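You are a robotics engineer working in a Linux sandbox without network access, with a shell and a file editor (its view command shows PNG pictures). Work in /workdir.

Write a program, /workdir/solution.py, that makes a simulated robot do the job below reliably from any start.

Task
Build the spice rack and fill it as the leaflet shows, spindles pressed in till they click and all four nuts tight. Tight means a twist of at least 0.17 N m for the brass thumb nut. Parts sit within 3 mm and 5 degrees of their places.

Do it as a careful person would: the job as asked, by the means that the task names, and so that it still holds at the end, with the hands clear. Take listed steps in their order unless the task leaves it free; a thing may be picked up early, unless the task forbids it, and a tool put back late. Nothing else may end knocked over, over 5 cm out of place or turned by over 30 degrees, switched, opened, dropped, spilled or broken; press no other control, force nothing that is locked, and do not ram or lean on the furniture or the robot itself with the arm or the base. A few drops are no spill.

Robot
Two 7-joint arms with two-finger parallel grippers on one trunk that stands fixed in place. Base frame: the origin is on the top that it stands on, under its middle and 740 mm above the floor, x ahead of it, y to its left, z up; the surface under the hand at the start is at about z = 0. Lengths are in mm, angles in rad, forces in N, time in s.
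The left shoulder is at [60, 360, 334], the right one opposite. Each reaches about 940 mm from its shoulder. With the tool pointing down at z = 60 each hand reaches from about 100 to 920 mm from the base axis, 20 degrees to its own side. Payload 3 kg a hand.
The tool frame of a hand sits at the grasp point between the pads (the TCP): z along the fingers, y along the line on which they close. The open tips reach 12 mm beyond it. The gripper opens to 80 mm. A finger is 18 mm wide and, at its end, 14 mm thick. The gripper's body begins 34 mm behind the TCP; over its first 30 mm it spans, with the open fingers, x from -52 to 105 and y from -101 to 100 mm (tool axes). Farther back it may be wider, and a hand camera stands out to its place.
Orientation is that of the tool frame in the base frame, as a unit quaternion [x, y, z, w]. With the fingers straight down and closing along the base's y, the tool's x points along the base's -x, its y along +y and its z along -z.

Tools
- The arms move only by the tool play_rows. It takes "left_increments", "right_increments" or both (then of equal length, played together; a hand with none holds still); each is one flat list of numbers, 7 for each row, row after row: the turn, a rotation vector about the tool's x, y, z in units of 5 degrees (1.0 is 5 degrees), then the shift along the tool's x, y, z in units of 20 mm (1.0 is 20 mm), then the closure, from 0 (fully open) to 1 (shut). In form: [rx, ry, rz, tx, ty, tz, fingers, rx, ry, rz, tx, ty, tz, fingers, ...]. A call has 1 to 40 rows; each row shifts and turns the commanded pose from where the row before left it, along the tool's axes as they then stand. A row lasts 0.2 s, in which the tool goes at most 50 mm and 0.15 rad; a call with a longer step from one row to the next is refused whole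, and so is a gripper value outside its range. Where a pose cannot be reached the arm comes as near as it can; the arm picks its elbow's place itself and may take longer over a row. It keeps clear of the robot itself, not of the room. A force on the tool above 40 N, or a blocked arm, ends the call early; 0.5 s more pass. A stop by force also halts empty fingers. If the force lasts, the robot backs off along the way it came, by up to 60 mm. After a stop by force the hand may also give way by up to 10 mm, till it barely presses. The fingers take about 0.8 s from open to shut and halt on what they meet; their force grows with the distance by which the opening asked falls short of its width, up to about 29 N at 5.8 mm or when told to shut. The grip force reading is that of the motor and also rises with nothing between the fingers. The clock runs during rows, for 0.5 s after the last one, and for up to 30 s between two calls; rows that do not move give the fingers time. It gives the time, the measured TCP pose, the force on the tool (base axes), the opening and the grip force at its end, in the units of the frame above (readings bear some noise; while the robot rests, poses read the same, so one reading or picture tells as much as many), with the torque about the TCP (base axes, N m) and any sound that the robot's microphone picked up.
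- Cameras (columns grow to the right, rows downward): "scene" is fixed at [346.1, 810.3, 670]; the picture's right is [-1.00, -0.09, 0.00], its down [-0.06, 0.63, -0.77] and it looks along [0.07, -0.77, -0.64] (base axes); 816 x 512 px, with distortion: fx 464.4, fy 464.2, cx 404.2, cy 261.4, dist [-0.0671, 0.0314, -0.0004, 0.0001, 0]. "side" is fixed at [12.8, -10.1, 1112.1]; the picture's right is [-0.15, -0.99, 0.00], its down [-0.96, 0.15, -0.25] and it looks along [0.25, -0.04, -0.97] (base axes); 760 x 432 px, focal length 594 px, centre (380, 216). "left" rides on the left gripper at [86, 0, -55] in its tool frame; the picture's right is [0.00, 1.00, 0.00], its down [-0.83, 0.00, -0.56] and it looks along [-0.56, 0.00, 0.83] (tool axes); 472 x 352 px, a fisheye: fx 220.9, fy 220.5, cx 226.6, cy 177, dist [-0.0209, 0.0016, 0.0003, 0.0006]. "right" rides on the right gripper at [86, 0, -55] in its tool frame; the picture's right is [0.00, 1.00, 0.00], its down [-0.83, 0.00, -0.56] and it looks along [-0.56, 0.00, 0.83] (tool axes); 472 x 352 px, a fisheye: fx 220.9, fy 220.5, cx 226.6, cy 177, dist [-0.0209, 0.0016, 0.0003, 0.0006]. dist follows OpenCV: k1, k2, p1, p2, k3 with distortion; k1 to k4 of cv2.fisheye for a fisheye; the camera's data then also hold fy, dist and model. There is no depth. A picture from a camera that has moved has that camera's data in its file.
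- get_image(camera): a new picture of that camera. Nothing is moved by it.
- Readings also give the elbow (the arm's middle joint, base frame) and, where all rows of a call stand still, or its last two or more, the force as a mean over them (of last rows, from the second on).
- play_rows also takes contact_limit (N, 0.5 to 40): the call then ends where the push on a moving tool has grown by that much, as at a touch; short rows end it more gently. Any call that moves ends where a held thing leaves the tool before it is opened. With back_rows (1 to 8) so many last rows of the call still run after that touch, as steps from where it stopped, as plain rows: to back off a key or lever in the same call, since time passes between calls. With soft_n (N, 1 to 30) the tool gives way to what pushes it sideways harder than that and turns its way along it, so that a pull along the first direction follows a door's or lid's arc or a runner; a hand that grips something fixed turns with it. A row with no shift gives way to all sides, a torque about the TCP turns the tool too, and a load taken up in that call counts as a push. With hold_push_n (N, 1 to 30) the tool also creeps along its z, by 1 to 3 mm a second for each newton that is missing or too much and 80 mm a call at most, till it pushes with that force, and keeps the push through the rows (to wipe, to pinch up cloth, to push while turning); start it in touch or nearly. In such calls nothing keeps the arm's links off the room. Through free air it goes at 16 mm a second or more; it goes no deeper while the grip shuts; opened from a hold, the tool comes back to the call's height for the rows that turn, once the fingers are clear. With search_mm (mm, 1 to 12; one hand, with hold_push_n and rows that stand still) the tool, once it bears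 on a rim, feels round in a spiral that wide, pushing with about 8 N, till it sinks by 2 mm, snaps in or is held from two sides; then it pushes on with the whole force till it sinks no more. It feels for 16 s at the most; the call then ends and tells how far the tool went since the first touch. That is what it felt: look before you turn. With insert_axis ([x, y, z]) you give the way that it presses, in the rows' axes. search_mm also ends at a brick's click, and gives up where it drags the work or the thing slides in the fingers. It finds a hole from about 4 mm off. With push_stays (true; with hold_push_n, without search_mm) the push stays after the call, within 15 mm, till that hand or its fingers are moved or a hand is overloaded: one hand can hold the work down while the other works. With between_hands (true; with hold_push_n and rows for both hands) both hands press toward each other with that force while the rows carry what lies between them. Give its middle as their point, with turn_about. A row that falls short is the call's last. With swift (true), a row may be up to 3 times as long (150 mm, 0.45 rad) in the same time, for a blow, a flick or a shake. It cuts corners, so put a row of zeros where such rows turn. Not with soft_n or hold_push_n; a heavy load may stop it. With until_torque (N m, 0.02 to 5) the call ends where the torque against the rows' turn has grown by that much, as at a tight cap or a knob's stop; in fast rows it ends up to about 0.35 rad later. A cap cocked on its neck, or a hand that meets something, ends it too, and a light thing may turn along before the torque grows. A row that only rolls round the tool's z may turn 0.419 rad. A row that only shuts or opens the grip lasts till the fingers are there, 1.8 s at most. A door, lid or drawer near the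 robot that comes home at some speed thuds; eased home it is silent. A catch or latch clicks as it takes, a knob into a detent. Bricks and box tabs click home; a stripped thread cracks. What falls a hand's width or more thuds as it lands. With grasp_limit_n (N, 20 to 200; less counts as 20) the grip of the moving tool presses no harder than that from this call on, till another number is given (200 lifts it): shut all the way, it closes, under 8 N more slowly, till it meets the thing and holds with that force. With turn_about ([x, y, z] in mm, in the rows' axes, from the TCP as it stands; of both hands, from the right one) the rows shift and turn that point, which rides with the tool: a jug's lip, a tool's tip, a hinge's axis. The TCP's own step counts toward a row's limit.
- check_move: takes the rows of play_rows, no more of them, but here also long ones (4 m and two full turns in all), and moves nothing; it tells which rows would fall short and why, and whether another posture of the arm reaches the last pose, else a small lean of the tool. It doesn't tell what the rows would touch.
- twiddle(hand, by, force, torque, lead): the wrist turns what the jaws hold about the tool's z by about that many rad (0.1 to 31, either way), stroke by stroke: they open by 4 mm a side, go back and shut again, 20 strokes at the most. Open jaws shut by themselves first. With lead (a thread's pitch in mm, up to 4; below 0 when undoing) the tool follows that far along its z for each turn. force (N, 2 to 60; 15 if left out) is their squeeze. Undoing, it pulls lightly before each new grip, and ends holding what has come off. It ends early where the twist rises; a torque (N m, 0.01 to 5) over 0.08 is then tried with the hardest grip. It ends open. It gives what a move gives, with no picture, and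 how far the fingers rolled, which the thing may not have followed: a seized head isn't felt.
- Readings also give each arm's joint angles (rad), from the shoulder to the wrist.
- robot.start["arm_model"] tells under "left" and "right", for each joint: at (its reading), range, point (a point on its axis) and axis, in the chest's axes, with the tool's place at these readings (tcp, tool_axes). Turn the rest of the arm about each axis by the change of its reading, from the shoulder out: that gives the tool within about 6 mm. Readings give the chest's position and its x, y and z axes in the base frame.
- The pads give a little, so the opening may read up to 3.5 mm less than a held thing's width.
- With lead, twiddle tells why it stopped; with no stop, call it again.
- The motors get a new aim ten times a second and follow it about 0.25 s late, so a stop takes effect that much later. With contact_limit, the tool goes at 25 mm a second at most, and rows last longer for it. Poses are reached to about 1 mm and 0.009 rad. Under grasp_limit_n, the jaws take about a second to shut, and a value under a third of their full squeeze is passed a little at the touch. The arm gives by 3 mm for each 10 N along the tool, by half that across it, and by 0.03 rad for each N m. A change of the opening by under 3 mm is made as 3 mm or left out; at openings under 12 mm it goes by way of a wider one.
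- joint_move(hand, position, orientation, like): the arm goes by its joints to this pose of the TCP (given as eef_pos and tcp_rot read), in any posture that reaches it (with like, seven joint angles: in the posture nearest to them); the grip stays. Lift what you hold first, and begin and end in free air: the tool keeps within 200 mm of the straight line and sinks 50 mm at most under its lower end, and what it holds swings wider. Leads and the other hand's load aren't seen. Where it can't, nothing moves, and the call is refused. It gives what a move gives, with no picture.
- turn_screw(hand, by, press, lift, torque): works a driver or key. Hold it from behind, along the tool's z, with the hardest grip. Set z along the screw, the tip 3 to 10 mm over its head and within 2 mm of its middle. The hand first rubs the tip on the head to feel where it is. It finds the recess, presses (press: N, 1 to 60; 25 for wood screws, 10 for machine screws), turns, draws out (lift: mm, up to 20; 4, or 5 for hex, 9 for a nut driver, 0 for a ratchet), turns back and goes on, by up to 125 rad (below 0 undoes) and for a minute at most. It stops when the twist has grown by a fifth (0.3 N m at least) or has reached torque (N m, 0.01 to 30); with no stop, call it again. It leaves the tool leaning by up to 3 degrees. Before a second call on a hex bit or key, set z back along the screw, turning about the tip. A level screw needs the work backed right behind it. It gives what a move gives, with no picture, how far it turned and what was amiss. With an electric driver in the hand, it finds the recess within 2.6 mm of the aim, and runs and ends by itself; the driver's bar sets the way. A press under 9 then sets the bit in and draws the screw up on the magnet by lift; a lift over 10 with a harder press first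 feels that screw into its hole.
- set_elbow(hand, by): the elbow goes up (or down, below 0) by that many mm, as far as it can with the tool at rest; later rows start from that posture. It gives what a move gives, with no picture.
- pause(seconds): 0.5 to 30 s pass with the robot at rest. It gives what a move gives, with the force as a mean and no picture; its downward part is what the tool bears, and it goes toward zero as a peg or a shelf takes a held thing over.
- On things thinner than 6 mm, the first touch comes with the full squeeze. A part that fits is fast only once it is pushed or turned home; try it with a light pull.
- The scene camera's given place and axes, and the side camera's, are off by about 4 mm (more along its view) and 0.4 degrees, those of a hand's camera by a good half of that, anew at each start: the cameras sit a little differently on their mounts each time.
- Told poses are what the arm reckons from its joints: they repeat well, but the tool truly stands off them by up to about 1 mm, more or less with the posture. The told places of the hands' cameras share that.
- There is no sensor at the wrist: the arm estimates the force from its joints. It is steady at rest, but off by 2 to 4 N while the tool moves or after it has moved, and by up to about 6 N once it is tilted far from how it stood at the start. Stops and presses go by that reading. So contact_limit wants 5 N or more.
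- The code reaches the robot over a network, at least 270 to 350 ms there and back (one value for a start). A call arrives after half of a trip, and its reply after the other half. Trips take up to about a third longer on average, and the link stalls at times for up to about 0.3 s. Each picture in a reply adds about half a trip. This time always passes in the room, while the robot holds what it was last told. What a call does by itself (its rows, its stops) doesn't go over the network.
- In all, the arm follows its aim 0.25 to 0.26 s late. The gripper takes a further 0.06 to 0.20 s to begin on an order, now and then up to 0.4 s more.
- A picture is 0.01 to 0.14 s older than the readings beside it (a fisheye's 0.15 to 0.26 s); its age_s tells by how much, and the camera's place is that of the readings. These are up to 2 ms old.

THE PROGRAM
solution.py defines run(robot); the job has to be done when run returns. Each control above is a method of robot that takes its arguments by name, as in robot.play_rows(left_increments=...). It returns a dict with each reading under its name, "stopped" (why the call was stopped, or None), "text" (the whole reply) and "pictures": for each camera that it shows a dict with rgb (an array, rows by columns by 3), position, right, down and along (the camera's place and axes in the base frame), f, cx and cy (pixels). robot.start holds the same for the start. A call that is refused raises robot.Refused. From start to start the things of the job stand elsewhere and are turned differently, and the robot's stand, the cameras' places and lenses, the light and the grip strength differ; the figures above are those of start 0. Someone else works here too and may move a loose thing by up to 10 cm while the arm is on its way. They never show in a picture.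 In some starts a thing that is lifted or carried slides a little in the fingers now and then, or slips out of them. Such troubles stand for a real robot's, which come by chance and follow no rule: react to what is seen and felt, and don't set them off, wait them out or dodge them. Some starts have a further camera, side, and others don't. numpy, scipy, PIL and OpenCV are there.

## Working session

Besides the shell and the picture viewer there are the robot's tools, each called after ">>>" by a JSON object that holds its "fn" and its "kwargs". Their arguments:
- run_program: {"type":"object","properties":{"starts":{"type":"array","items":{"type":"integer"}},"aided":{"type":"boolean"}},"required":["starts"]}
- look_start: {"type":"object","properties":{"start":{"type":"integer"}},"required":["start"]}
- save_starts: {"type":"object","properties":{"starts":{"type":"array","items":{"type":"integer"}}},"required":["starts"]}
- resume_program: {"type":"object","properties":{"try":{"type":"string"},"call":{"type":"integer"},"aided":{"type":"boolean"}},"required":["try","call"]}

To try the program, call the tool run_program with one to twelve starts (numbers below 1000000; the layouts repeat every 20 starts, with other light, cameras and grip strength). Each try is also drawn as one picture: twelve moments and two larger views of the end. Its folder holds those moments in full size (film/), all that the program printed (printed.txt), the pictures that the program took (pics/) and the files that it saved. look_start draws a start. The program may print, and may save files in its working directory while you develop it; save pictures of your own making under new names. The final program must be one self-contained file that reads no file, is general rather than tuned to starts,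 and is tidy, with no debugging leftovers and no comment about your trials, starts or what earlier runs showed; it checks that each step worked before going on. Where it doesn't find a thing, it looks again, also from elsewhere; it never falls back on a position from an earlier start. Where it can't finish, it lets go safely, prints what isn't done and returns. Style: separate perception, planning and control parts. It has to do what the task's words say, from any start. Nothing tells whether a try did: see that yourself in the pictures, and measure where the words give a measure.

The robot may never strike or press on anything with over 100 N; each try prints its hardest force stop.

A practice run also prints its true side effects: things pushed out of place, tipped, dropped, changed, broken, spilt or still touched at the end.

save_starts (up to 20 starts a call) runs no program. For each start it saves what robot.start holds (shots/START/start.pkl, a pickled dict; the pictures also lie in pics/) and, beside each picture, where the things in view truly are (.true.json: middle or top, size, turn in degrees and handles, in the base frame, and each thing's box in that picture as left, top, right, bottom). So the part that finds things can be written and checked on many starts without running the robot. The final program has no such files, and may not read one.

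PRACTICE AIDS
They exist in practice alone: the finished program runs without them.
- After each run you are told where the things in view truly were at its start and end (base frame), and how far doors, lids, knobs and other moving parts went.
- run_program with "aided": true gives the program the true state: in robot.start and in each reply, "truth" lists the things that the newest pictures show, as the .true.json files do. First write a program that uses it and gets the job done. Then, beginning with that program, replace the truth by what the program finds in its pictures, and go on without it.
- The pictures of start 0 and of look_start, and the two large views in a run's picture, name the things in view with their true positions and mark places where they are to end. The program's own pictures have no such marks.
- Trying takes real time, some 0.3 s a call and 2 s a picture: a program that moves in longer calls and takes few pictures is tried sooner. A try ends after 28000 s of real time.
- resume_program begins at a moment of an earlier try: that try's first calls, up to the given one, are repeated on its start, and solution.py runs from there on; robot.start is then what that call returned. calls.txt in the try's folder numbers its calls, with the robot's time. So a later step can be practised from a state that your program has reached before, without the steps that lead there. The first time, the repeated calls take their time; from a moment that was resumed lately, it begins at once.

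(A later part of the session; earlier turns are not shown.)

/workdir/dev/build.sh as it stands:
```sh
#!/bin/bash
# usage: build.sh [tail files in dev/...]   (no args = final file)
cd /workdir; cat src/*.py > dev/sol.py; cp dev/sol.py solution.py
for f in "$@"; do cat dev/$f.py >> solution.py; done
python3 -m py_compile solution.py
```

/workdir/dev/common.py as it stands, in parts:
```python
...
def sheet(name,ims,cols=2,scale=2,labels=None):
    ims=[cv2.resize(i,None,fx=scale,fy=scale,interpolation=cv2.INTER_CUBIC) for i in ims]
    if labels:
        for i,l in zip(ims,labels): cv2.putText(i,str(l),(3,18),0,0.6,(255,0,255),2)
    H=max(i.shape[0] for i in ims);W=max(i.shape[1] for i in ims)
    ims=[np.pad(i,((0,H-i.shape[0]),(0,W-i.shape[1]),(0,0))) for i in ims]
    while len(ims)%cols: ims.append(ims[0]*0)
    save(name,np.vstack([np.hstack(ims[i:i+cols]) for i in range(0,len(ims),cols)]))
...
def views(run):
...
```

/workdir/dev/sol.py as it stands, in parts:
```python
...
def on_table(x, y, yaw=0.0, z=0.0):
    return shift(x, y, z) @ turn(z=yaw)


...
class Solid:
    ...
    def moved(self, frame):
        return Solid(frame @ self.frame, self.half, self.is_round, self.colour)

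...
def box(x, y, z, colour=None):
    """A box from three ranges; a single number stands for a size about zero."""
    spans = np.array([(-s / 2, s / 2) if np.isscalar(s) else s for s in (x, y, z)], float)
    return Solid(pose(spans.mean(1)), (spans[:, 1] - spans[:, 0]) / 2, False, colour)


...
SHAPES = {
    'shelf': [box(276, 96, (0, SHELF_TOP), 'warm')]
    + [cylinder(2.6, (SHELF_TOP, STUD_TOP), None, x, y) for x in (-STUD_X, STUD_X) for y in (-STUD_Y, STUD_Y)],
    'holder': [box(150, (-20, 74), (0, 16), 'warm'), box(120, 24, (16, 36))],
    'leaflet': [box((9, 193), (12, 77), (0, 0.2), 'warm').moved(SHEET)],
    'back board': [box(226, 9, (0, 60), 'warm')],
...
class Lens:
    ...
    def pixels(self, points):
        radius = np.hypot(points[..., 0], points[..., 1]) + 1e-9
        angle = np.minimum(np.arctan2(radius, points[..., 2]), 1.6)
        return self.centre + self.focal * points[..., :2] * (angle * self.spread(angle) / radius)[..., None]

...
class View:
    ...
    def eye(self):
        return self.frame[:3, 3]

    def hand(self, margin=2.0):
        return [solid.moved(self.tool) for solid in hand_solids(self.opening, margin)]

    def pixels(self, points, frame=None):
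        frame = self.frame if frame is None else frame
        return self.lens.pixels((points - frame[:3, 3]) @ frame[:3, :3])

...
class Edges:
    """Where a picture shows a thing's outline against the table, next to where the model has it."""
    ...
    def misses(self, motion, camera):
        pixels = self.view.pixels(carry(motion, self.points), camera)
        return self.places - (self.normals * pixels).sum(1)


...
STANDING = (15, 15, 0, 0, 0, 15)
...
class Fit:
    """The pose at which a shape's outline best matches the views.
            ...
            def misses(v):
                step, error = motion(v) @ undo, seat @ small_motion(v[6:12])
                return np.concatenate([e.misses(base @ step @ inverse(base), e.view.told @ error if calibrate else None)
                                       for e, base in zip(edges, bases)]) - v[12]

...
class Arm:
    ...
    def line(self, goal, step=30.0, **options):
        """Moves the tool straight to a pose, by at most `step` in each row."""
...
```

```bash
cd /workdir; cat src/c1_fit.py src/d_kinematics.py
```

```text
# ======================================================================================================
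# Perception: fitting the parts' outlines to pictures
# ======================================================================================================

def rim_of(solid, eye, spacing):
    """Points on the outline of a solid as seen from the eye, and the outline's direction at each."""
    o, half = solid.local(eye), solid.half
    points, tangents = [np.zeros((0, 3))], [np.zeros((0, 3))]

    def add_line(middle, axis, reach):
        count = int(np.clip(2 * reach / spacing, 1, 60))
        along = np.eye(3)[axis]
        points.append(middle + ((np.arange(count) + 0.5) / count * 2 - 1)[:, None] * reach * 0.97 * along)
        tangents.append(np.tile(along, (count, 1)))

    if solid.is_round:
        angles = np.linspace(0, 2 * np.pi, int(np.clip(2 * np.pi * half[0] / spacing, 10, 60)), endpoint=False)
        out = np.column_stack([np.cos(angles), np.sin(angles), 0 * angles])
        for side in (-1, 1):
            edge = (out @ o > half[0]) != (side * o[2] > half[2])
            points.append(out[edge] * half[0] + (0, 0, side * half[2]))
            tangents.append(np.cross((0, 0, 1), out[edge]))
            if np.hypot(o[0], o[1]) > half[0]:
                angle = np.arctan2(o[1], o[0]) + side * np.arccos(half[0] / np.hypot(o[0], o[1]))
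                add_line(half[0] * np.array([np.cos(angle), np.sin(angle), 0]), 2, half[2])
    else:
        for axis, first, second in ((0, 1, 2), (1, 2, 0), (2, 0, 1)):
            for a, b in ((1, 1), (1, -1), (-1, 1), (-1, -1)):
                if (a * o[first] > half[first]) != (b * o[second] > half[second]) and half[axis] > 1:
                    add_line(a * half[first] * np.eye(3)[first] + b * half[second] * np.eye(3)[second], axis, half[axis])
    return carry(solid.frame, np.concatenate(points)), np.concatenate(tangents) @ solid.frame[:3, :3].T


class Edges:
    """Where a picture shows a thing's outline against the table, next to where the model has it."""

    def __init__(self, view, solids, others, reach, images):
        self.view = view
        eye, focal = view.eye, view.lens.focal[0]
        rows = [np.zeros((0, 7))]
        for solid in solids:
            if solid.colour is None:
                continue
            spacing = 2.5 * max(solid.distance(eye[None])[0], 60) / focal
            points, tangents = rim_of(solid, eye, spacing)
            outward = unit(np.cross(tangents, points - eye))
            outward *= np.sign(((points - solid.frame[:3, 3]) * outward).sum(1))[:, None]
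            ranges = np.linalg.norm(points - eye, axis=1)
            rays = unit(unit(points - eye) + np.array([-2.5, 0.7, 2, 4])[:, None, None] / focal * outward)
            foreign = nearest_hit(eye, rays, others)
            clear = (view.shows(points, 4) & (foreign[0] > ranges) & np.isinf(foreign[1:]).all(0)
                     & np.isinf(nearest_hit(eye, rays[1:], solids)).all(0))
            if not clear.any():
                continue
            points, tangents, outward = points[clear], tangents[clear], outward[clear]
            pixels = view.pixels(points)
            along = unit(view.pixels(points + 0.1 * tangents) - pixels)
            normals = view.pixels(points + 0.1 * outward) - pixels
            normals = unit(normals - (normals * along).sum(1, keepdims=True) * along)
            if (view, solid.colour) not in images:
                images[view, solid.colour] = view.contrast(solid.colour)
            offsets, found = self._search(images[view, solid.colour], pixels, normals, reach)
            rows.append(np.column_stack([points, normals, (normals * pixels).sum(1) + offsets, found]))
        rows = np.concatenate(rows)
        self.points, self.normals, self.places, self.found = rows[:, :3], rows[:, 3:5], rows[:, 5], rows[:, 6] > 0

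    @staticmethod
    def _search(image, pixels, normals, reach):
        steps = np.arange(-reach - 3, reach + 3.1, 0.5)
        profiles = sample(image, pixels[:, None] + steps[:, None] * normals[:, None])
        inside, outside = (profiles[:, 1:-11] + profiles[:, 3:-9]) / 2, (profiles[:, 9:-3] + profiles[:, 11:-1]) / 2
        fall = profiles[:, 5:-7] - profiles[:, 7:-5]
        merit = np.minimum(inside, 0.9) - 1.5 * np.abs(outside) + fall - 0.25 * np.abs(steps[6:-6]) / reach
        best, rows = merit.argmax(1), np.arange(len(pixels))
        window = best[:, None] + np.arange(2, 11)
        drops = np.maximum(profiles[rows[:, None], window - 1] - profiles[rows[:, None], window + 1], 0) ** 2
        offsets = (drops * steps[window]).sum(1) / (drops.sum(1) + 1e-9)
        return offsets, (inside - outside)[rows, best] > np.maximum(0.25, np.abs(outside[rows, best]) * 0.8)

    def misses(self, motion, camera):
        pixels = self.view.pixels(carry(motion, self.points), camera)
        return self.places - (self.normals * pixels).sum(1)


def small_motion(values):
    """A pose from three shifts and three turns, the turns in mm at a lever of 100 mm."""
    return pose(values[:3], Rotation.from_rotvec(np.asarray(values[3:]) / 100).as_matrix())


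STANDING = (15, 15, 0, 0, 0, 15)
STANDING_ROUND = (15, 15, 0, 0, 0, 0)


class Fit:
    """The pose at which a shape's outline best matches the views.

    `freedom` tells how far each of the six ways of moving (about `pivot`) may be off. With `in_hand` the
    pose is relative to the tool. With `calibrate` the seat of the views' camera is corrected as well.
    """

    def __init__(self, shape, frame, views, others, freedom, reaches=(8, 4, 2, 2), pivot=None, in_hand=False,
                 calibrate=False):
        self.frame, self.share, self.count = frame, 0.0, 0
        pivot = pose(frame[:3, 3]) if pivot is None else pivot
        limits = np.array([*freedom, *(np.array([3, 3, 3, 0.6, 0.6, 0.6]) * calibrate), 0.4], float)
        free = np.flatnonzero(limits)
        values, images = np.zeros(13), {}
        self.doubt = limits[:6].copy()
        lens, seat = views[0].lens, views[0].lens.error
        bases = [view.tool if in_hand else np.eye(4) for view in views]

        def motion(v):
            return pivot @ small_motion(v[:6]) @ inverse(pivot)

        for reach in reaches:
            undo = inverse(motion(values))
            edges = [Edges(view, [s.moved(base @ self.frame) for s in shape], others + view.hand(), reach, images)
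                     for view, base in zip(views, bases)]
            found = np.concatenate([e.found for e in edges])
            self.count = len(found)
            if found.sum() < 6:
                self.share = 0.0
                break

            def misses(v):
                step, error = motion(v) @ undo, seat @ small_motion(v[6:12])
                return np.concatenate([e.misses(base @ step @ inverse(base), e.view.told @ error if calibrate else None)
                                       for e, base in zip(edges, bases)]) - v[12]

            now = misses(values)
            slopes = np.column_stack([(now - misses(values + 0.1 * np.eye(13)[i])) / 0.1 for i in free])
            change = np.zeros(len(free))
            for scale in (reach / 2, reach / 3, reach / 4, reach / 4):
                weights = found / (1 + ((now - slopes @ change) / scale) ** 2) ** 2
                normal = (slopes.T * weights) @ slopes + np.diag(limits[free] ** -2.0)
                change = np.linalg.solve(normal, (slopes.T * weights) @ now - values[free] / limits[free] ** 2)
            values[free] += change
            self.frame = motion(values) @ frame
            if calibrate:
                lens.error = seat @ small_motion(values[6:12])
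            self.share = float(np.mean(found & (np.abs(now - slopes @ change) < 1.2)))
            spread = np.zeros(13)
            spread[free] = np.sqrt(np.diag(np.linalg.inv(normal)))
            self.doubt = spread[:6]
        self.values = values


# ======================================================================================================
# Planning: the arms' kinematics and bodies
# ======================================================================================================

def row_of(start, end, count, radius):
    return [(*p, radius) for p in np.linspace(start, end, count)]


def hand_spheres(opening):
    """The hand in the tool frame: fingers, body, cable box, camera and flange."""
    spheres = []
    for side in (-1, 1):
        y = side * (opening / 2 + 7)
        spheres += row_of((-3, y, 5), (-3, y, -11), 3, 7) + row_of((3, y, 5), (3, y, -11), 3, 7)
        spheres += [(0, y + side * 9, -25, 11)]
        spheres += row_of((side * 11, -91, -44), (side * 11, 91, -44), 15, 10.5)
        spheres += row_of((-40, side * 5, -52), (-40, side * 5, -66), 2, 14)
        spheres += [(0, side * 62, -122, 26)]
    spheres += row_of((0, -74, -76), (0, 74, -76), 7, 30)
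    spheres += [(91, 0, -58, 22), (65, 0, -76, 10), (45, 0, -85, 10), (0, 0, -130, 46), (0, 0, -165, 46)]
    return np.array(spheres, float)


class Chain:
    """One arm's kinematics, for many postures at a time, and its links as spheres."""

    def __init__(self, model, chest):
        self.zero = np.array(model['at'], float)
        self.low, self.high = np.array(model['range'], float).T
        self.points = np.array(model['point'], float) + chest
        self.axes = unit(np.array(model['axis'], float))
        axes = Rotation.from_matrix(np.array(model['tool_axes'], float).T).as_matrix()
        self.tool = pose(np.array(model['tcp'], float) + chest, axes)
        self.shoulder = self.points[0]
        self.sense = self.axes[0, 2]
        self.cross = np.array([np.cross(np.eye(3), a) for a in self.axes])
        self.links, self.body = self._link_spheres()
        x, y, height = self.shoulder
        self.stand = [cylinder(72, (0, 140), x=x, y=y), cylinder(58, (140, height), x=x, y=y),
                      box((x - 154, x), (y - 80, y + 80), (0, 110)), box((x - 130, x + 20), (y - 95, y + 95), (0, 35))]

    def _link_spheres(self):
        p, a = self.points, self.axes
        along = self.tool[:3, 2]
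        forearm = unit(np.sign(a[4] @ (p[4] - p[3])) * a[4])
        upper = unit(p[2] - p[1])
        parts = [(0, row_of(p[1] - 72 * a[1], p[1] + 72 * a[1], 3, 60)),
                 (1, row_of(p[1] + 90 * upper, p[1] + 250 * upper, 4, 60)),
                 (2, row_of(p[3] - 58 * a[3], p[3] + 58 * a[3], 3, 58)),
                 (3, row_of(p[4] - 310 * forearm, p[4] - 215 * forearm, 3, 60)),
                 (4, row_of(p[4] - 160 * forearm + 62 * a[5], p[4] - 55 * forearm + 85 * a[5], 3, 42)
                  + row_of(p[4], p[4] + 76 * a[5], 2, 54)),
                 (5, row_of(p[6], p[6] - 40 * along, 2, 47))]
        return (np.concatenate([[link] * len(s) for link, s in parts]), np.concatenate([s for _, s in parts]))

    def motions(self, postures):
        """For each posture, how each link has moved from the model's posture."""
        angles = (postures - self.zero)[:, :, None, None]
        steps = np.zeros(postures.shape + (4, 4))
        rotations = np.eye(3) + np.sin(angles) * self.cross + (1 - np.cos(angles)) * (self.cross @ self.cross)
        steps[..., :3, :3] = rotations
        steps[..., :3, 3] = self.points - np.einsum('njab,jb->nja', rotations, self.points)
        steps[..., 3, 3] = 1
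        for joint in range(1, 7):
            steps[:, joint] = steps[:, joint - 1] @ steps[:, joint]
        return steps

    def forward(self, postures):
        return self.motions(np.atleast_2d(postures))[:, 6] @ self.tool

    def spheres(self, postures, hand):
        """Centres of the links' spheres and of the hand's, for each posture."""
        motions = self.motions(np.atleast_2d(postures))
        frames = motions[:, self.links]
        links = np.einsum('nsab,sb->nsa', frames[..., :3, :3], self.body[:, :3]) + frames[..., :3, 3]
        tools = motions[:, 6] @ self.tool
        return links, hand[:, :3] @ tools[:, :3, :3].transpose(0, 2, 1) + tools[:, None, :3, 3]

    def solve(self, goals, seeds, rounds=30):
        """Postures near the seeds that put the tool at the goals, and which of them do."""
        postures = np.array(seeds, float)
        for _ in range(rounds + 1):
            motions = self.motions(postures)
            tools = motions[:, 6] @ self.tool
            miss = np.hstack([(goals[:, :3, 3] - tools[:, :3, 3]) / 300,
                              rotation_vector(goals[:, :3, :3] @ tools[:, :3, :3].transpose(0, 2, 1))])
            reached = np.abs(miss).max(1) < 1e-3
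            if reached.all():
                break
            axes = np.einsum('njab,jb->nja', motions[..., :3, :3], self.axes)
            points = np.einsum('njab,jb->nja', motions[..., :3, :3], self.points) + motions[..., :3, 3]
            columns = np.concatenate([np.cross(axes, tools[:, None, :3, 3] - points) / 300, axes], 2)
            gram = columns.transpose(0, 2, 1) @ columns + 2e-3 * np.eye(6)
            step = (columns @ np.linalg.solve(gram, miss[..., None]))[..., 0]
            step /= np.maximum(np.abs(step).max(1, keepdims=True) / 0.45, 1)
            postures = np.clip(postures + step, self.low + 0.04, self.high - 0.04)
        return postures, reached

    def seeds(self, goals, swivel=0.0, roll=0.0):
        """Elbow-up postures that face the goals, with the elbow swung and the forearm rolled as asked."""
        wrists = goals[:, :3, 3] - 207 * goals[:, :3, 2] - self.shoulder
        bearing = np.arctan2(wrists[:, 1], wrists[:, 0])
        stretch = np.clip((np.hypot(wrists[:, 0], wrists[:, 1]) - 300) / 500, 0, 1)
        postures = np.zeros((len(goals), 7))
        postures[:, 0] = self.sense * bearing - 0.8 * swivel
        postures[:, 1] = -0.2 + 1.1 * stretch
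        postures[:, 2] = swivel
        postures[:, 3] = 2.7 - 1.5 * stretch
        postures[:, 4] = roll
        postures[:, 5] = 0.5 + 0.5 * stretch if abs(roll) < 2 else -0.2
        across = np.einsum('nab,na->nb', self.forward(postures)[:, :3, :3], goals[:, :3, 0])
        spin = np.arctan2(across[:, 1], across[:, 0]) * np.sign(self.axes[6] @ self.tool[:3, 2])
        middle = (self.low[6] + self.high[6]) / 2
        postures[:, 6] = (spin - middle + np.pi) % (2 * np.pi) - np.pi + middle
        return np.clip(postures, self.low + 0.05, self.high - 0.05)

    def slack(self, postures):
        return np.minimum(postures - self.low, self.high - postures)
```

```bash
cd /workdir; cat src/e_planning.py src/g_control.py dev/common.py dev/cal.py dev/t_survey.py dev/devlog.py
```

```text
# ======================================================================================================
# Planning: free space, postures and routes
# ======================================================================================================

POLE = [cylinder(52, (0, 70)), box((-130, 76), 60, (0, 140)),
        cylinder(26, (0, 1000)).moved(shift(z=120) @ turn(y=-0.23))]
WALL = box((790, 900), 4000, (-100, 2000))
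SEEDS = [(0.0, 0.0), (0.7, 0.0), (-0.7, 0.0), (1.3, 1.2), (-1.3, -1.2), (0.7, -2.4), (-0.7, 2.4), (1.5, -1.5), (-1.5, 1.5)]


def gap_to_solids(centres, radii, solids):
    """The least gap between any solid and the spheres of each row."""
    gaps = np.full(len(centres), 200.0)
    low, high = centres.min((0, 1)), centres.max((0, 1))
    for solid in solids:
        middle = solid.frame[:3, 3]
        if np.linalg.norm(middle - np.clip(middle, low, high)) - np.linalg.norm(solid.half) < 120:
            gaps = np.minimum(gaps, (solid.distance(centres) - radii).min(1))
    return gaps


def gap_to_spheres(centres, radii, others, other_radii):
    squares = ((centres ** 2).sum(-1)[:, :, None] + (others ** 2).sum(-1)[:, None]
               - 2 * centres @ others.transpose(0, 2, 1))
    return (np.sqrt(np.maximum(squares, 0)) - radii[:, None] - other_radii).min((1, 2))


def shortfall(value, least, ample):
    """Nothing for an ample value, rising to 1 at the least allowed, infinite below that."""
    return np.where(value < least, np.inf, np.clip((ample - value) / (ample - least), 0, 1) ** 2)


def posture_distance(first, second):
    return np.linalg.norm((first - second) * (1, 1, 0.8, 0.8, 0.5, 0.5, 0.2), axis=-1)


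class Space:
    """What one arm has to keep clear of: things, the table, itself and the other arm."""

    def __init__(self, chain, other, things, other_posture=None):
        self.chain, self.things = chain, list(things)
        self.fixed = POLE + other.stand + [cylinder(60, (274, 400), x=other.shoulder[0], y=other.shoulder[1])]
        self.other = None
        if other_posture is not None:
            hand = hand_spheres(80)
            self.other = (np.concatenate(other.spheres(other_posture, hand), 1),
                          np.concatenate([other.body[:, 3], hand[:, 3]]))

    def hand_gaps(self, tools, hand):
        """Gap from the hand's body and fingers to the things, for tool poses alone."""
        centres = hand[:, :3] @ tools[:, :3, :3].transpose(0, 2, 1) + tools[:, None, :3, 3]
        body = hand[:, 2] < -30
        above = (centres[:, body, 2] - hand[body, 3]).min(1)
        return np.minimum(gap_to_solids(centres, hand[:, 3], self.things), above)

    def gaps(self, postures, hand):
        """Gaps of the hand to the room, of the links to the room, and of all to the robot itself."""
        chain = self.chain
        links, tool = chain.spheres(postures, hand)
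        radii, far = chain.body[:, 3], chain.links >= 2
        of_hand = np.minimum(gap_to_solids(tool, hand[:, 3], self.things + [WALL]), (tool[..., 2] - hand[:, 3]).min(1))
        of_links = np.minimum(gap_to_solids(links[:, far], radii[far], self.things + [WALL]),
                              (links[..., 2] - radii).min(1))
        outer = np.concatenate([links[:, chain.links >= 4], tool], 1)
        outer_radii = np.concatenate([radii[chain.links >= 4], hand[:, 3]])
        inner = chain.links <= 1
        own = np.minimum.reduce([gap_to_solids(outer, outer_radii, chain.stand + self.fixed),
                                 gap_to_solids(links[:, far], radii[far], chain.stand + self.fixed),
                                 gap_to_spheres(outer, outer_radii, links[:, inner], radii[inner])])
        if self.other is not None:
            every = np.concatenate([links, tool], 1)
            own = np.minimum(own, gap_to_spheres(every, np.concatenate([radii, hand[:, 3]]), *self.other))
        return of_hand, of_links, own

    def strain(self, postures, hand):
        """How awkward each posture is; infinite where it cannot be used."""
        _, of_links, own = self.gaps(postures, hand)
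        slack = self.chain.slack(postures)
        return (shortfall(of_links, 10, 40) + 2 * shortfall(own, 12, 55) + shortfall(slack.min(1), 0.06, 0.3)
                + shortfall(postures[:, 3], 0.62, 1.0) + 0.3 * np.abs(postures[:, [2, 4]]).sum(1))

    def reach(self, strokes, hand):
        """For each stroke (tool poses that follow each other), the easiest postures and their strain."""
        strokes = np.asarray(strokes)
        best = np.zeros(strokes.shape[:2] + (7,))
        strains = np.full(len(strokes), np.inf)
        for seeds in (SEEDS[:1], SEEDS[1:]):
            hard = np.flatnonzero(strains > 0.6)
            if not len(hard):
                break
            which = np.tile(hard, len(seeds))
            postures = np.concatenate([self.chain.seeds(strokes[hard, 0], *seed) for seed in seeds])[:, None]
            strain = np.zeros(len(which))
            for index in range(strokes.shape[1]):
                solved, good = self.chain.solve(strokes[which, index], postures[:, -1], 10 if index else 24)
                if index:
                    good &= np.abs(solved - postures[:, -1]).max(1) < 1.7
                if good.any():
                    strain[good] = np.maximum(strain[good], self.strain(solved[good], hand))
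                good &= np.isfinite(strain)
                postures = np.concatenate([postures, solved[:, None]], 1)[good]
                which, strain = which[good], strain[good]
                if not len(which):
                    break
            for row, found, value in zip(which, postures, strain):
                if value < strains[row]:
                    best[row], strains[row] = found[1:], value
        return best, strains

    def route(self, start, goal, hand, seed=0):
        """Postures that lead from the start to the goal by straight joint moves, or None."""
        ends = np.array([start, goal])
        at_ends = np.array(self.gaps(ends, hand)).T
        lean = max(np.arccos(-self.chain.forward(ends)[:, 2, 2].clip(-1, 1)).max() + 0.25, 0.9)

        def clear(postures):
            away = np.abs(postures[:, None] - ends).max(2)[:, :, None]
            needed = np.minimum((at_ends - 3 + 50 * away).min(1), (25, 30, 25))
            upright = self.chain.forward(postures)[:, 2, 2] < -np.cos(lean)
            return (np.array(self.gaps(postures, hand)).T >= needed).all(1) & upright

        def free(first, second):
            return clear(np.linspace(first, second, int(np.abs(second - first).max() / 0.04) + 2)).all()

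        if free(start, goal):
            return [goal]
        stops = self._stops(ends, np.random.default_rng(seed))
        nodes = np.concatenate([ends, stops[clear(stops)]])
        lengths = posture_distance(nodes[:, None], nodes) + 0.3
        known = set()
        for _ in range(250):
            before = dijkstra(np.where(np.isfinite(lengths), lengths, 0), indices=1, return_predecessors=True)[1]
            path = [0]
            while path[-1] > 1 or len(path) == 1:
                path.append(before[path[-1]])
            if path[-1] < 0:
                return None
            for edge in zip(path, path[1:]):
                if edge not in known and not free(nodes[edge[0]], nodes[edge[1]]):
                    lengths[edge] = lengths[edge[::-1]] = np.inf
                    break
                known.add(edge)
            else:
                return list(nodes[path[1:]])
        return None

    def _stops(self, ends, random):
        """Postures to pass through: above both ends, above the way between them, and round about."""
        chain = self.chain
        shares = np.concatenate([np.repeat([0, 1], 14), random.uniform(0, 1, 24)])[:, None]
        postures = ends[0] + shares * (ends[1] - ends[0])
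        goals = chain.forward(postures)
        goals[:, 2, 3] += np.resize([40, 80, 130, 200, 260], len(goals))
        loose = np.arange(len(goals)) % 14 >= 4
        goals[loose, :2, 3] += random.normal(0, 80, (loose.sum(), 2))
        raised = chain.solve(goals, postures)[0]
        easy = chain.solve(goals, chain.seeds(goals))[0]
        scattered = raised + random.normal(0, 0.25, raised.shape)
        return np.clip(np.concatenate([raised, easy[::2], scattered[::2]]), chain.low + 0.1, chain.high - 0.1)


def resting_postures(chain):
    """High, folded postures in which an arm is out of the other's way."""
    outward = np.sign(chain.shoulder[1]) * chain.sense
    return np.array([[outward * bearing, -0.45, 0, 1.75, 0, 1.6, -0.8] for bearing in (0.6, 0.0, 1.1, 1.6, 2.2, -0.5)])


# ======================================================================================================
# Control
# ======================================================================================================

class Setback(Exception):
    """A step did not work; it may be tried again after a new look."""


class Arm:
    """One arm: its readings, its moves and its camera."""

    def __init__(self, robot, name, readings):
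        self.robot, self.name, self.readings = robot, name, readings
        model = robot.start['arm_model'][name]
        self.chain = Chain(model, np.array(robot.start['chest position'], float))
        self.lens = Lens(robot.start['pictures'][name], self.tool)
        self.aim = self.tool
        self.closure = 0.0

    def reading(self, name):
        return np.array(self.readings[f'{self.name}_{name}'], float)

    @property
    def tool(self):
        return pose(self.reading('eef_pos'), Rotation.from_quat(self.reading('tcp_rot')).as_matrix())

    @property
    def posture(self):
        return self.reading('joint angles')

    @property
    def opening(self):
        return float(self.reading('opening'))

    def call(self, control, **arguments):
        try:
            reply = getattr(self.robot, control)(**arguments)
        except self.robot.Refused as refusal:
            raise Setback(f'{control} was refused: {refusal}')
        self.readings.update(reply)
        return reply

    def play(self, poses, **options):
        """Leads the tool through the poses, one row each."""
        poses = list(poses)
        while True:
            rows = []
            for goal in poses[:40]:
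                step = inverse(self.aim) @ goal
                rows += [*rotation_vector(step[:3, :3]) / np.radians(5), *step[:3, 3] / 20, self.closure]
                self.aim = goal
            reply = self.call('play_rows', **{f'{self.name}_increments': [float(v) for v in rows]}, **options)
            distance, angle = apart(self.aim, self.tool)
            if reply['stopped'] or distance > 12 or angle > 0.1:
                self.aim = self.tool
                return reply
            poses = poses[40:]
            if not poses:
                return reply

    def line(self, goal, step=30.0, **options):
        """Moves the tool straight to a pose, by at most `step` in each row."""
        start = self.aim
        spin = rotation_vector(start[:3, :3].T @ goal[:3, :3])
        count = int(max(apart(start, goal)[0] / step, np.linalg.norm(spin) / 0.12)) + 1
        shares = np.arange(1, count + 1) / count
        return self.play([pose(start[:3, 3] + s * (goal[:3, 3] - start[:3, 3]), (start @ turn(*s * spin))[:3, :3])
                          for s in shares], **options)

    def follow(self, postures):
        """Goes by the joints through the postures, in legs that keep the tool near their chords."""
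        for goal in postures:
            start = self.posture
            path = self.chain.forward(np.linspace(start, goal, 9))[:, :3, 3]
            bow = np.linalg.norm(path - np.linspace(path[0], path[-1], 9), axis=1).max()
            legs = int(max(np.sqrt(bow / 45), np.abs(goal - start)[:6].max() / 1.6)) + 1
            for posture in np.linspace(start, goal, legs + 1)[1:]:
                self.aim = self.chain.forward(posture)[0]
                try:
                    reply = self.call('joint_move', hand=self.name, position=self.aim[:3, 3].tolist(),
                                      orientation=Rotation.from_matrix(self.aim[:3, :3]).as_quat().tolist(),
                                      like=posture.tolist())
                    if reply['stopped'] or apart(self.aim, self.tool)[0] > 8:
                        raise Setback(f'the {self.name} arm was stopped on its way: {reply["stopped"]}')
                except Setback:
                    self.aim = self.tool
                    raise

    def open_to(self, width):
        self.closure = float(np.clip(1 - width / 80, 0, 1))
        return self.play([self.aim])

    def look(self):
        picture = self.call('get_image', camera=self.name)['pictures'][self.name]
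        return View(picture, self.lens, self.tool, self.opening)
import pickle, json, glob, numpy as np, cv2
from PIL import Image
def load(s): return pickle.load(open(f'/workdir/shots/{s}/start.pkl','rb'))
def truth(s):
    T={}
    for f in glob.glob(f'/workdir/shots/{s}/pics/*.true.json'):
        for t in json.load(open(f))['things']:
            T[(t['name'],tuple(t['centre']))]=t
    return sorted(T.values(),key=lambda t:t['name'])
def save(name,img,scale=1):
    if scale!=1: img=cv2.resize(img,None,fx=scale,fy=scale,interpolation=cv2.INTER_CUBIC)
    Image.fromarray(np.ascontiguousarray(img).astype(np.uint8)).save('/workdir/dev/'+name)
import os
def pic(run,n):
    f=sorted(glob.glob(f'/workdir/runs/{run}*/pics/{n:03d}_*.png'))[0] if isinstance(n,int) else glob.glob(f'/workdir/runs/{run}*/pics/{n}.png')[0]
    d=json.load(open(f[:-4]+'.json')); d={k:(np.array(v) if isinstance(v,list) else v) for k,v in d.items()}
    d['rgb']=np.array(Image.open(f).convert('RGB')); return d
def sheet(name,ims,cols=2,scale=2,labels=None):
    ims=[cv2.resize(i,None,fx=scale,fy=scale,interpolation=cv2.INTER_CUBIC) for i in ims]
    if labels:
        for i,l in zip(ims,labels): cv2.putText(i,str(l),(3,18),0,0.6,(255,0,255),2)
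    H=max(i.shape[0] for i in ims);W=max(i.shape[1] for i in ims)
    ims=[np.pad(i,((0,H-i.shape[0]),(0,W-i.shape[1]),(0,0))) for i in ims]
    while len(ims)%cols: ims.append(ims[0]*0)
    save(name,np.vstack([np.hstack(ims[i:i+cols]) for i in range(0,len(ims),cols)]))
def project(c,P):
    P=np.asarray(P,float)-c['position']
    x,y,z=P@c['right'],P@c['down'],P@c['along']
    if c.get('model')=='fisheye':
        r=np.hypot(x,y)+1e-12; th=np.arctan2(r,z); k=c['dist']; t2=th*th
        s=th*(1+t2*(k[0]+t2*(k[1]+t2*(k[2]+t2*k[3]))))/r
        a,b=x*s,y*s
    else:
        a,b=x/z,y/z
        if 'dist' in c:
            k1,k2,p1,p2,k3=c['dist']; r2=a*a+b*b; m=1+r2*(k1+r2*(k2+r2*k3))
            a,b=a*m+2*p1*a*b+p2*(r2+2*a*a), b*m+p1*(r2+2*b*b)+2*p2*a*b
    return np.stack([c['cx']+c['f']*a,c['cy']+c.get('fy',c['f'])*b],-1)
def plane(c,o,u,v,ur,vr,res):
    U,V=np.meshgrid(np.arange(ur[0],ur[1],res),np.arange(vr[1],vr[0],-res))
    P=np.array(o)+U[...,None]*np.array(u)+V[...,None]*np.array(v)
    q=project(c,P).astype(np.float32)
    return cv2.remap(c['rgb'],q[...,0],q[...,1],cv2.INTER_CUBIC)
def top(c,x,y,yaw,z,ur,vr,res,grid=10):
    a=np.radians(yaw); im=plane(c,[x,y,z],[np.cos(a),np.sin(a),0],[-np.sin(a),np.cos(a),0],ur,vr,res)
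    if grid:
      for u in range(int(np.ceil(ur[0]/grid))*grid,ur[1],grid):
        for v in range(int(np.ceil(vr[0]/grid))*grid,vr[1],grid):
            cv2.circle(im,(int(round((u-ur[0])/res)),int(round((vr[1]-v)/res))),2 if u==0 or v==0 else 1,(0,0,255),-1)
    return im
from scipy.optimize import least_squares
def tri(obs):
    r=least_squares(lambda P:np.concatenate([project(c,P)-np.array(u) for c,u in obs]),[300,0,50.])
    return np.round(r.x,1),np.round(np.abs(r.fun).max(),1)
def onz(c,u,z):
    r=least_squares(lambda P:project(c,[P[0],P[1],z])-np.array(u),c['position'][:2]+c['along'][:2]*100); return np.round(r.x,1)
def log(run):
    return pickle.load(open(glob.glob(f'/workdir/runs/{run}*/log.pkl')[0],'rb'))
def pics(run):
    return [list(r['pictures'].values())[0] for n,k,r in log(run)[1] if n=='get_image']
def views(run):
    import sol
    st,items=log(run); rd=dict(st)
    class R: start=st
    A={h:sol.Arm(R,h,rd) for h in('left','right')}; V=[]
    for i,(n,k,r) in enumerate(items):
        if isinstance(r,str): continue
        rd.update(r)
        if n=='get_image' and k['camera'] in A:
            a=A[k['camera']]; v=sol.View(r['pictures'][a.name],a.lens,a.tool,a.opening); v.name=a.name; v.call=i+1; v.truth=r.get('truth'); V.append(v)
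    return V,A,st
def draw(v,solids,others=(),scale=2,reach=3):
    import sol
    im=cv2.resize(v.rgb,None,fx=scale,fy=scale,interpolation=cv2.INTER_CUBIC)
    e=sol.Edges(v,list(solids),list(others)+v.hand(),reach,{})
    m=e.misses(np.eye(4),None)
    for p,f,d in zip(v.pixels(e.points),e.found,m):
        cv2.circle(im,tuple(np.round((p+.5)*scale-.5).astype(int).tolist()),1,(0,255,0) if f and abs(d)<1.2 else (255,0,0) if f else (0,0,255),-1)
    return im
from common import *
import sol,time
from sol import *
for run in ['005','006_start4','006_start5','006_start6','006_start7','006_start8','006_start12']:
    V,A,st=views(run); t=[t for t in st['truth'] if 'shelf' in t['name']][0]
    F=on_table(*t['centre'][:2],np.radians(t['yaw']))
    for h in A:
        vs=[v for v in V if v.name==h and v.eye[2]<300]
        out=[]
        t0=time.time()
        f=Fit(SHAPES['shelf'],F,vs,[],STANDING,(10,6,3,2,2),calibrate=True)
        g=Fit(SHAPES['shelf'],f.frame,vs,[],(15,15,5,0,0,15),(2,2))
        single=[Fit(SHAPES['shelf'],f.frame,[v],[],STANDING,(2,2)).values[[0,1,5]] for v in vs]
        print(run,h,len(vs),np.round(f.values,2),'%.2f'%f.share,f.count,'single',np.round(np.abs(single).max(0),2),'%.1fs'%(time.time()-t0))
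def eye_pose(arm,eye,heading,lean=0.0):
    cam=on_table(*eye[:2],heading+np.pi/2,eye[2])@turn(x=np.pi)@turn(x=-lean)
    return cam@inverse(arm.lens.seat)
def run(robot):
    rd=dict(robot.start); A={h:Arm(robot,h,rd) for h in('left','right')}
    keep=[box((-100,800),2000,(0,130)),box((540,800),2000,(0,280))]
    H=hand_spheres(80)
    oth=lambda a:A['left' if a.name=='right' else 'right']
    def go(a,q):
        r=Space(a.chain,oth(a).chain,keep,oth(a).posture).route(a.posture,q,H); a.follow(r)
    for a in A.values():
        a.line(shift(z=420-a.tool[2,3])@a.tool,45)
    go(A['right'],resting_postures(A['right'].chain)[0])
    sh=[t for t in robot.start['truth'] if 'shelf' in t['name']]
    for a in A.values():
        s=1 if a.name=='left' else -1
        sp=Space(a.chain,oth(a).chain,keep,oth(a).posture)
        for x,y in ((170,50),(400,90),(400,330),(350,560),(130,650)):
            hd=np.arctan2(s*y-a.chain.shoulder[1],x-60)
            Q,c=sp.reach([[eye_pose(a,(x,s*y,420),hd)]],H)
            go(a,Q[0,0]); a.look()
        if sh:
            x,y=sh[0]['centre'][:2]; hd=np.arctan2(y-a.chain.shoulder[1],x-60)
            keep[0]=box((-100,800),2000,(0,100))
            for d in (-2.2,-0.75,0.75,2.2):
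                T=on_table(x,y,hd+d,150)@turn(y=np.pi)@shift(x=-20)
                Q,c=sp.reach([[T]],H)
                if np.isfinite(c[0]): go(a,Q[0,0]); a.look()
        go(a,resting_postures(a.chain)[0])


class _Log:
    def __init__(s, robot):
        import time
        s._r = robot; s.start = robot.start; s.Refused = robot.Refused; s.items = []; s.t0 = time.time(); s.n = 0
    def __getattr__(s, name):
        def f(**k):
            s.n += 1
            try: r = getattr(s._r, name)(**k)
            except s._r.Refused as e:
                s.items.append((name, k, str(e))); print(f'  [{s.n}] REFUSED', name, e); raise
            s.items.append((name, k, r))
            if r.get('stopped'): print(f'  [{s.n}] stopped', name, r['stopped'])
            extra = [l for l in r['text'].split('\n') if not l.startswith(('time', 'left_', 'right_', 'chest', 'left joints', 'right joints', 'taken'))]
            if extra: print(f'  [{s.n}] {name}:', ' | '.join(extra))
            return r
        return f
    def dump(s):
        import pickle, time
        items = [(n, k, r if isinstance(r, str) or n == 'get_image' else {a: b for a, b in r.items() if a != 'pictures'}) for n, k, r in s.items]
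        pickle.dump((s.start, items), open('log.pkl', 'wb')); print('real time %.0f, cpu %.0f' % (time.time() - s.t0, time.process_time()))


_run = run
def run(robot):
    log = _Log(robot)
    try: _run(log)
    finally: log.dump()
```

View /workdir/start0/pics/000_scene.png

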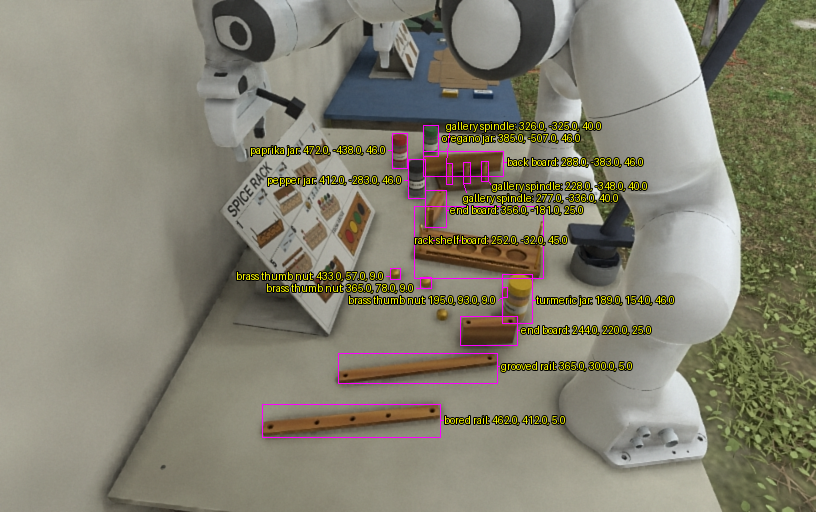

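```bash
cd /workdir; ls runs; ls runs/005*/ ; cat shots/0/pics/*side*.true.json | head -c 2500; nproc; free -g
```

```text
002_start0
003_start0
004_start0
005_start0
006_start1
006_start10
006_start11
006_start12
006_start2
006_start3
006_start4
006_start5
006_start6
006_start7
006_start8
006_start9
calls.txt
film
film.png
log.pkl
pics
printed.txt
solution.py
{"time_s": 0.0, "things": [{"name": "rack shelf board", "centre": [252.0, -32.0, 45.0], "size": [276.0, 96.0, 89.0], "yaw": -9.0, "tilt": 0, "foot_top_z": [0.0, 89.0], "box": [345, 160, 398, 313]}, {"name": "end board", "centre": [244.0, 220.0, 25.0], "size": [22.0, 96.0, 50.0], "yaw": 98.0, "tilt": 0, "foot_top_z": [0.0, 50.0], "box": [223, 232, 252, 289]}, {"name": "end board", "centre": [356.0, -181.0, 25.0], "size": [22.0, 96.0, 50.0], "yaw": -16.0, "tilt": 0, "foot_top_z": [0.0, 50.0], "box": [414, 161, 468, 185]}, {"name": "bored rail", "centre": [462.0, 412.0, 5.0], "size": [276.0, 20.0, 10.0], "yaw": -168.0, "tilt": 0, "foot_top_z": [0.0, 10.0], "box": [141, 214, 157, 235]}, {"name": "grooved rail", "centre": [365.0, 300.0, 5.0], "size": [276.0, 20.0, 10.0], "yaw": 14.0, "tilt": 0, "foot_top_z": [0.0, 10.0], "box": [178, 163, 221, 276]}, {"name": "back board", "centre": [288.0, -383.0, 46.0], "size": [226.0, 9.0, 60.0], "yaw": 14.0, "tilt": 0, "foot_top_z": [16.0, 76.0], "box": [523, 130, 589, 247]}, {"name": "paprika jar", "centre": [472.0, -438.0, 46.0], "size": [44.0, 44.0, 92.0], "yaw": -28.0, "tilt": 0, "foot_top_z": [0.0, 92.0], "box": [544, 74, 580, 115]}, {"name": "turmeric jar", "centre": [189.0, 154.0, 46.0], "size": [44.0, 44.0, 92.0], "yaw": 121.0, "tilt": 0, "foot_top_z": [0.0, 92.0], "box": [257, 267, 290, 299]}, {"name": "oregano jar", "centre": [385.0, -507.0, 46.0], "size": [44.0, 44.0, 92.0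], "yaw": 46.0, "tilt": 0, "foot_top_z": [0.0, 92.0], "box": [587, 111, 627, 151]}, {"name": "pepper jar", "centre": [412.0, -283.0, 46.0], "size": [44.0, 44.0, 92.0], "yaw": -167.0, "tilt": 0, "foot_top_z": [0.0, 92.0], "box": [474, 115, 505, 154]}, {"name": "gallery spindle", "centre": [228.0, -348.0, 40.0], "size": [14.0, 14.0, 68.0], "yaw": -76.0, "tilt": 0, "foot_top_z": [6.0, 74.0], "box": [535, 216, 549, 229]}, {"name": "gallery spindle", "centre": [277.0, -336.0, 40.0], "size": [14.0, 14.0, 68.0], "yaw": -76.0, "tilt": 0, "foot_top_z": [6.0, 74.0], "box": [524, 191, 537, 206]}, {"name": "gallery spindle", "centre": [326.0, -325.0, 40.0], "size": [14.0, 14.0, 68.0], "yaw": -76.0, "tilt": 0, "foot_top_z": [6.0, 74.0], "box": [513, 167, 526, 182]}, {"name": "brass thumb nut", "centre": [365.0, 78.0, 9.0], "size": [22.0, 22.0, 17.0], "yaw": 70.0, "tilt": 0, "foot_top_z": [0.0, 17.0], "box": [302, 185, 314, 198]}, {"name": "brass thumb nut", "centre": [433.0, 57.0, 9.0], "size": [22.0, 22.0, 17.0], "yaw": -80.0, "tilt": 0, "foot_top_z": [0.0,2
               total        used        free      shared  buff/cache   available
Mem:               3           0           3           0           0           3
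Swap:              0           0           0
```

```bash
cd /workdir/dev; ./build.sh; cat > cal2.py <<'EOF'
from common import *
import sol,time
from sol import *
runs=['005','006_start4','006_start5','006_start6','006_start7','006_start8','006_start12']
D=[]
for run in runs:
    V,A,st=views(run); t=[t for t in st['truth'] if 'shelf' in t['name']][0]
    D.append((run,V,A,on_table(*t['centre'][:2],np.radians(t['yaw']))))
for top,W in ((13,96),(14,96),(15,96),(16,96),(17,96)):
    shape=[box(276,W,(0,top),'warm')]+SHAPES['shelf'][1:]
    res=[];vals=[]
    for run,V,A,F in D:
        for h in A:
            vs=[v for v in V if v.name==h and v.eye[2]<300]
            if len(vs)<3: continue
            A[h].lens.error=np.eye(4)
            f=Fit(shape,F,vs,[],STANDING,(10,6,3,2,2),calibrate=True)
            m=[]
            for v in vs:
                e=Edges(v,[s.moved(f.frame) for s in shape],v.hand(),2,{})
                m.append((e.misses(np.eye(4),None)-f.values[12])[e.found])
            m=np.concatenate(m); res.append(np.sqrt(np.mean(np.minimum(m**2,1.5)))); vals.append(f.values[6:])
    print(top,W,'rms %.3f'%np.mean(res),np.round(np.mean(vals,0),2),np.round(np.std(vals,0),2))
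EOF
python3 cal2.py
```

```text
13 96 rms 0.367 [ 0.7  -3.85  1.48 -0.73  0.08  0.03 -0.18] [1.3  1.26 2.96 0.23 0.25 0.19 0.09]
14 96 rms 0.373 [ 0.71 -3.37  0.69 -0.75  0.07  0.03 -0.2 ] [1.31 1.26 2.95 0.23 0.25 0.19 0.09]
15 96 rms 0.380 [ 0.72 -2.87 -0.08 -0.75  0.07  0.03 -0.23] [1.32 1.26 2.95 0.23 0.24 0.19 0.09]
16 96 rms 0.387 [ 0.73 -2.38 -0.87 -0.77  0.07  0.03 -0.26] [1.32 1.26 2.95 0.23 0.24 0.19 0.09]
17 96 rms 0.396 [ 0.74 -1.87 -1.64 -0.77  0.07  0.02 -0.29] [1.33 1.26 2.95 0.23 0.24 0.19 0.09]
```

```bash
cd /workdir/dev; cat > cal3.py <<'EOF'
from common import *
import sol,time
from sol import *
V,A,st=views('006_start5'); t=[t for t in st['truth'] if 'shelf' in t['name']][0]
F=on_table(*t['centre'][:2],np.radians(t['yaw']))
vs=[v for v in V if v.name=='left' and v.eye[2]<300]
f=Fit(SHAPES['shelf'],F,vs,[],STANDING,(10,6,3,2,2),calibrate=True)
print(np.round(f.values,2))
ims=[]
for v in vs[:4]:
    sc=2
    im=cv2.resize(v.rgb,None,fx=sc,fy=sc,interpolation=cv2.INTER_CUBIC)
    e=Edges(v,[s.moved(f.frame) for s in SHAPES['shelf']],v.hand(),2,{})
    m=e.misses(np.eye(4),None)
    for p,n,d,ok in zip(v.pixels(e.points),e.normals,m,e.found):
        a=(p+.5)*sc-.5
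        if ok: cv2.line(im,tuple(np.round(a).astype(int).tolist()),tuple(np.round(a+n*d*30).astype(int).tolist()),(0,255,0) if d>0 else (0,0,255),1)
    ims.append(im)
sheet('o.png',ims,2,1)
EOF
python3 cal3.py
```

```text
[-0.09 -0.89  0.    0.    0.    0.39  0.07 -4.37  1.57 -0.74 -0.04 -0.04
 -0.13]
```

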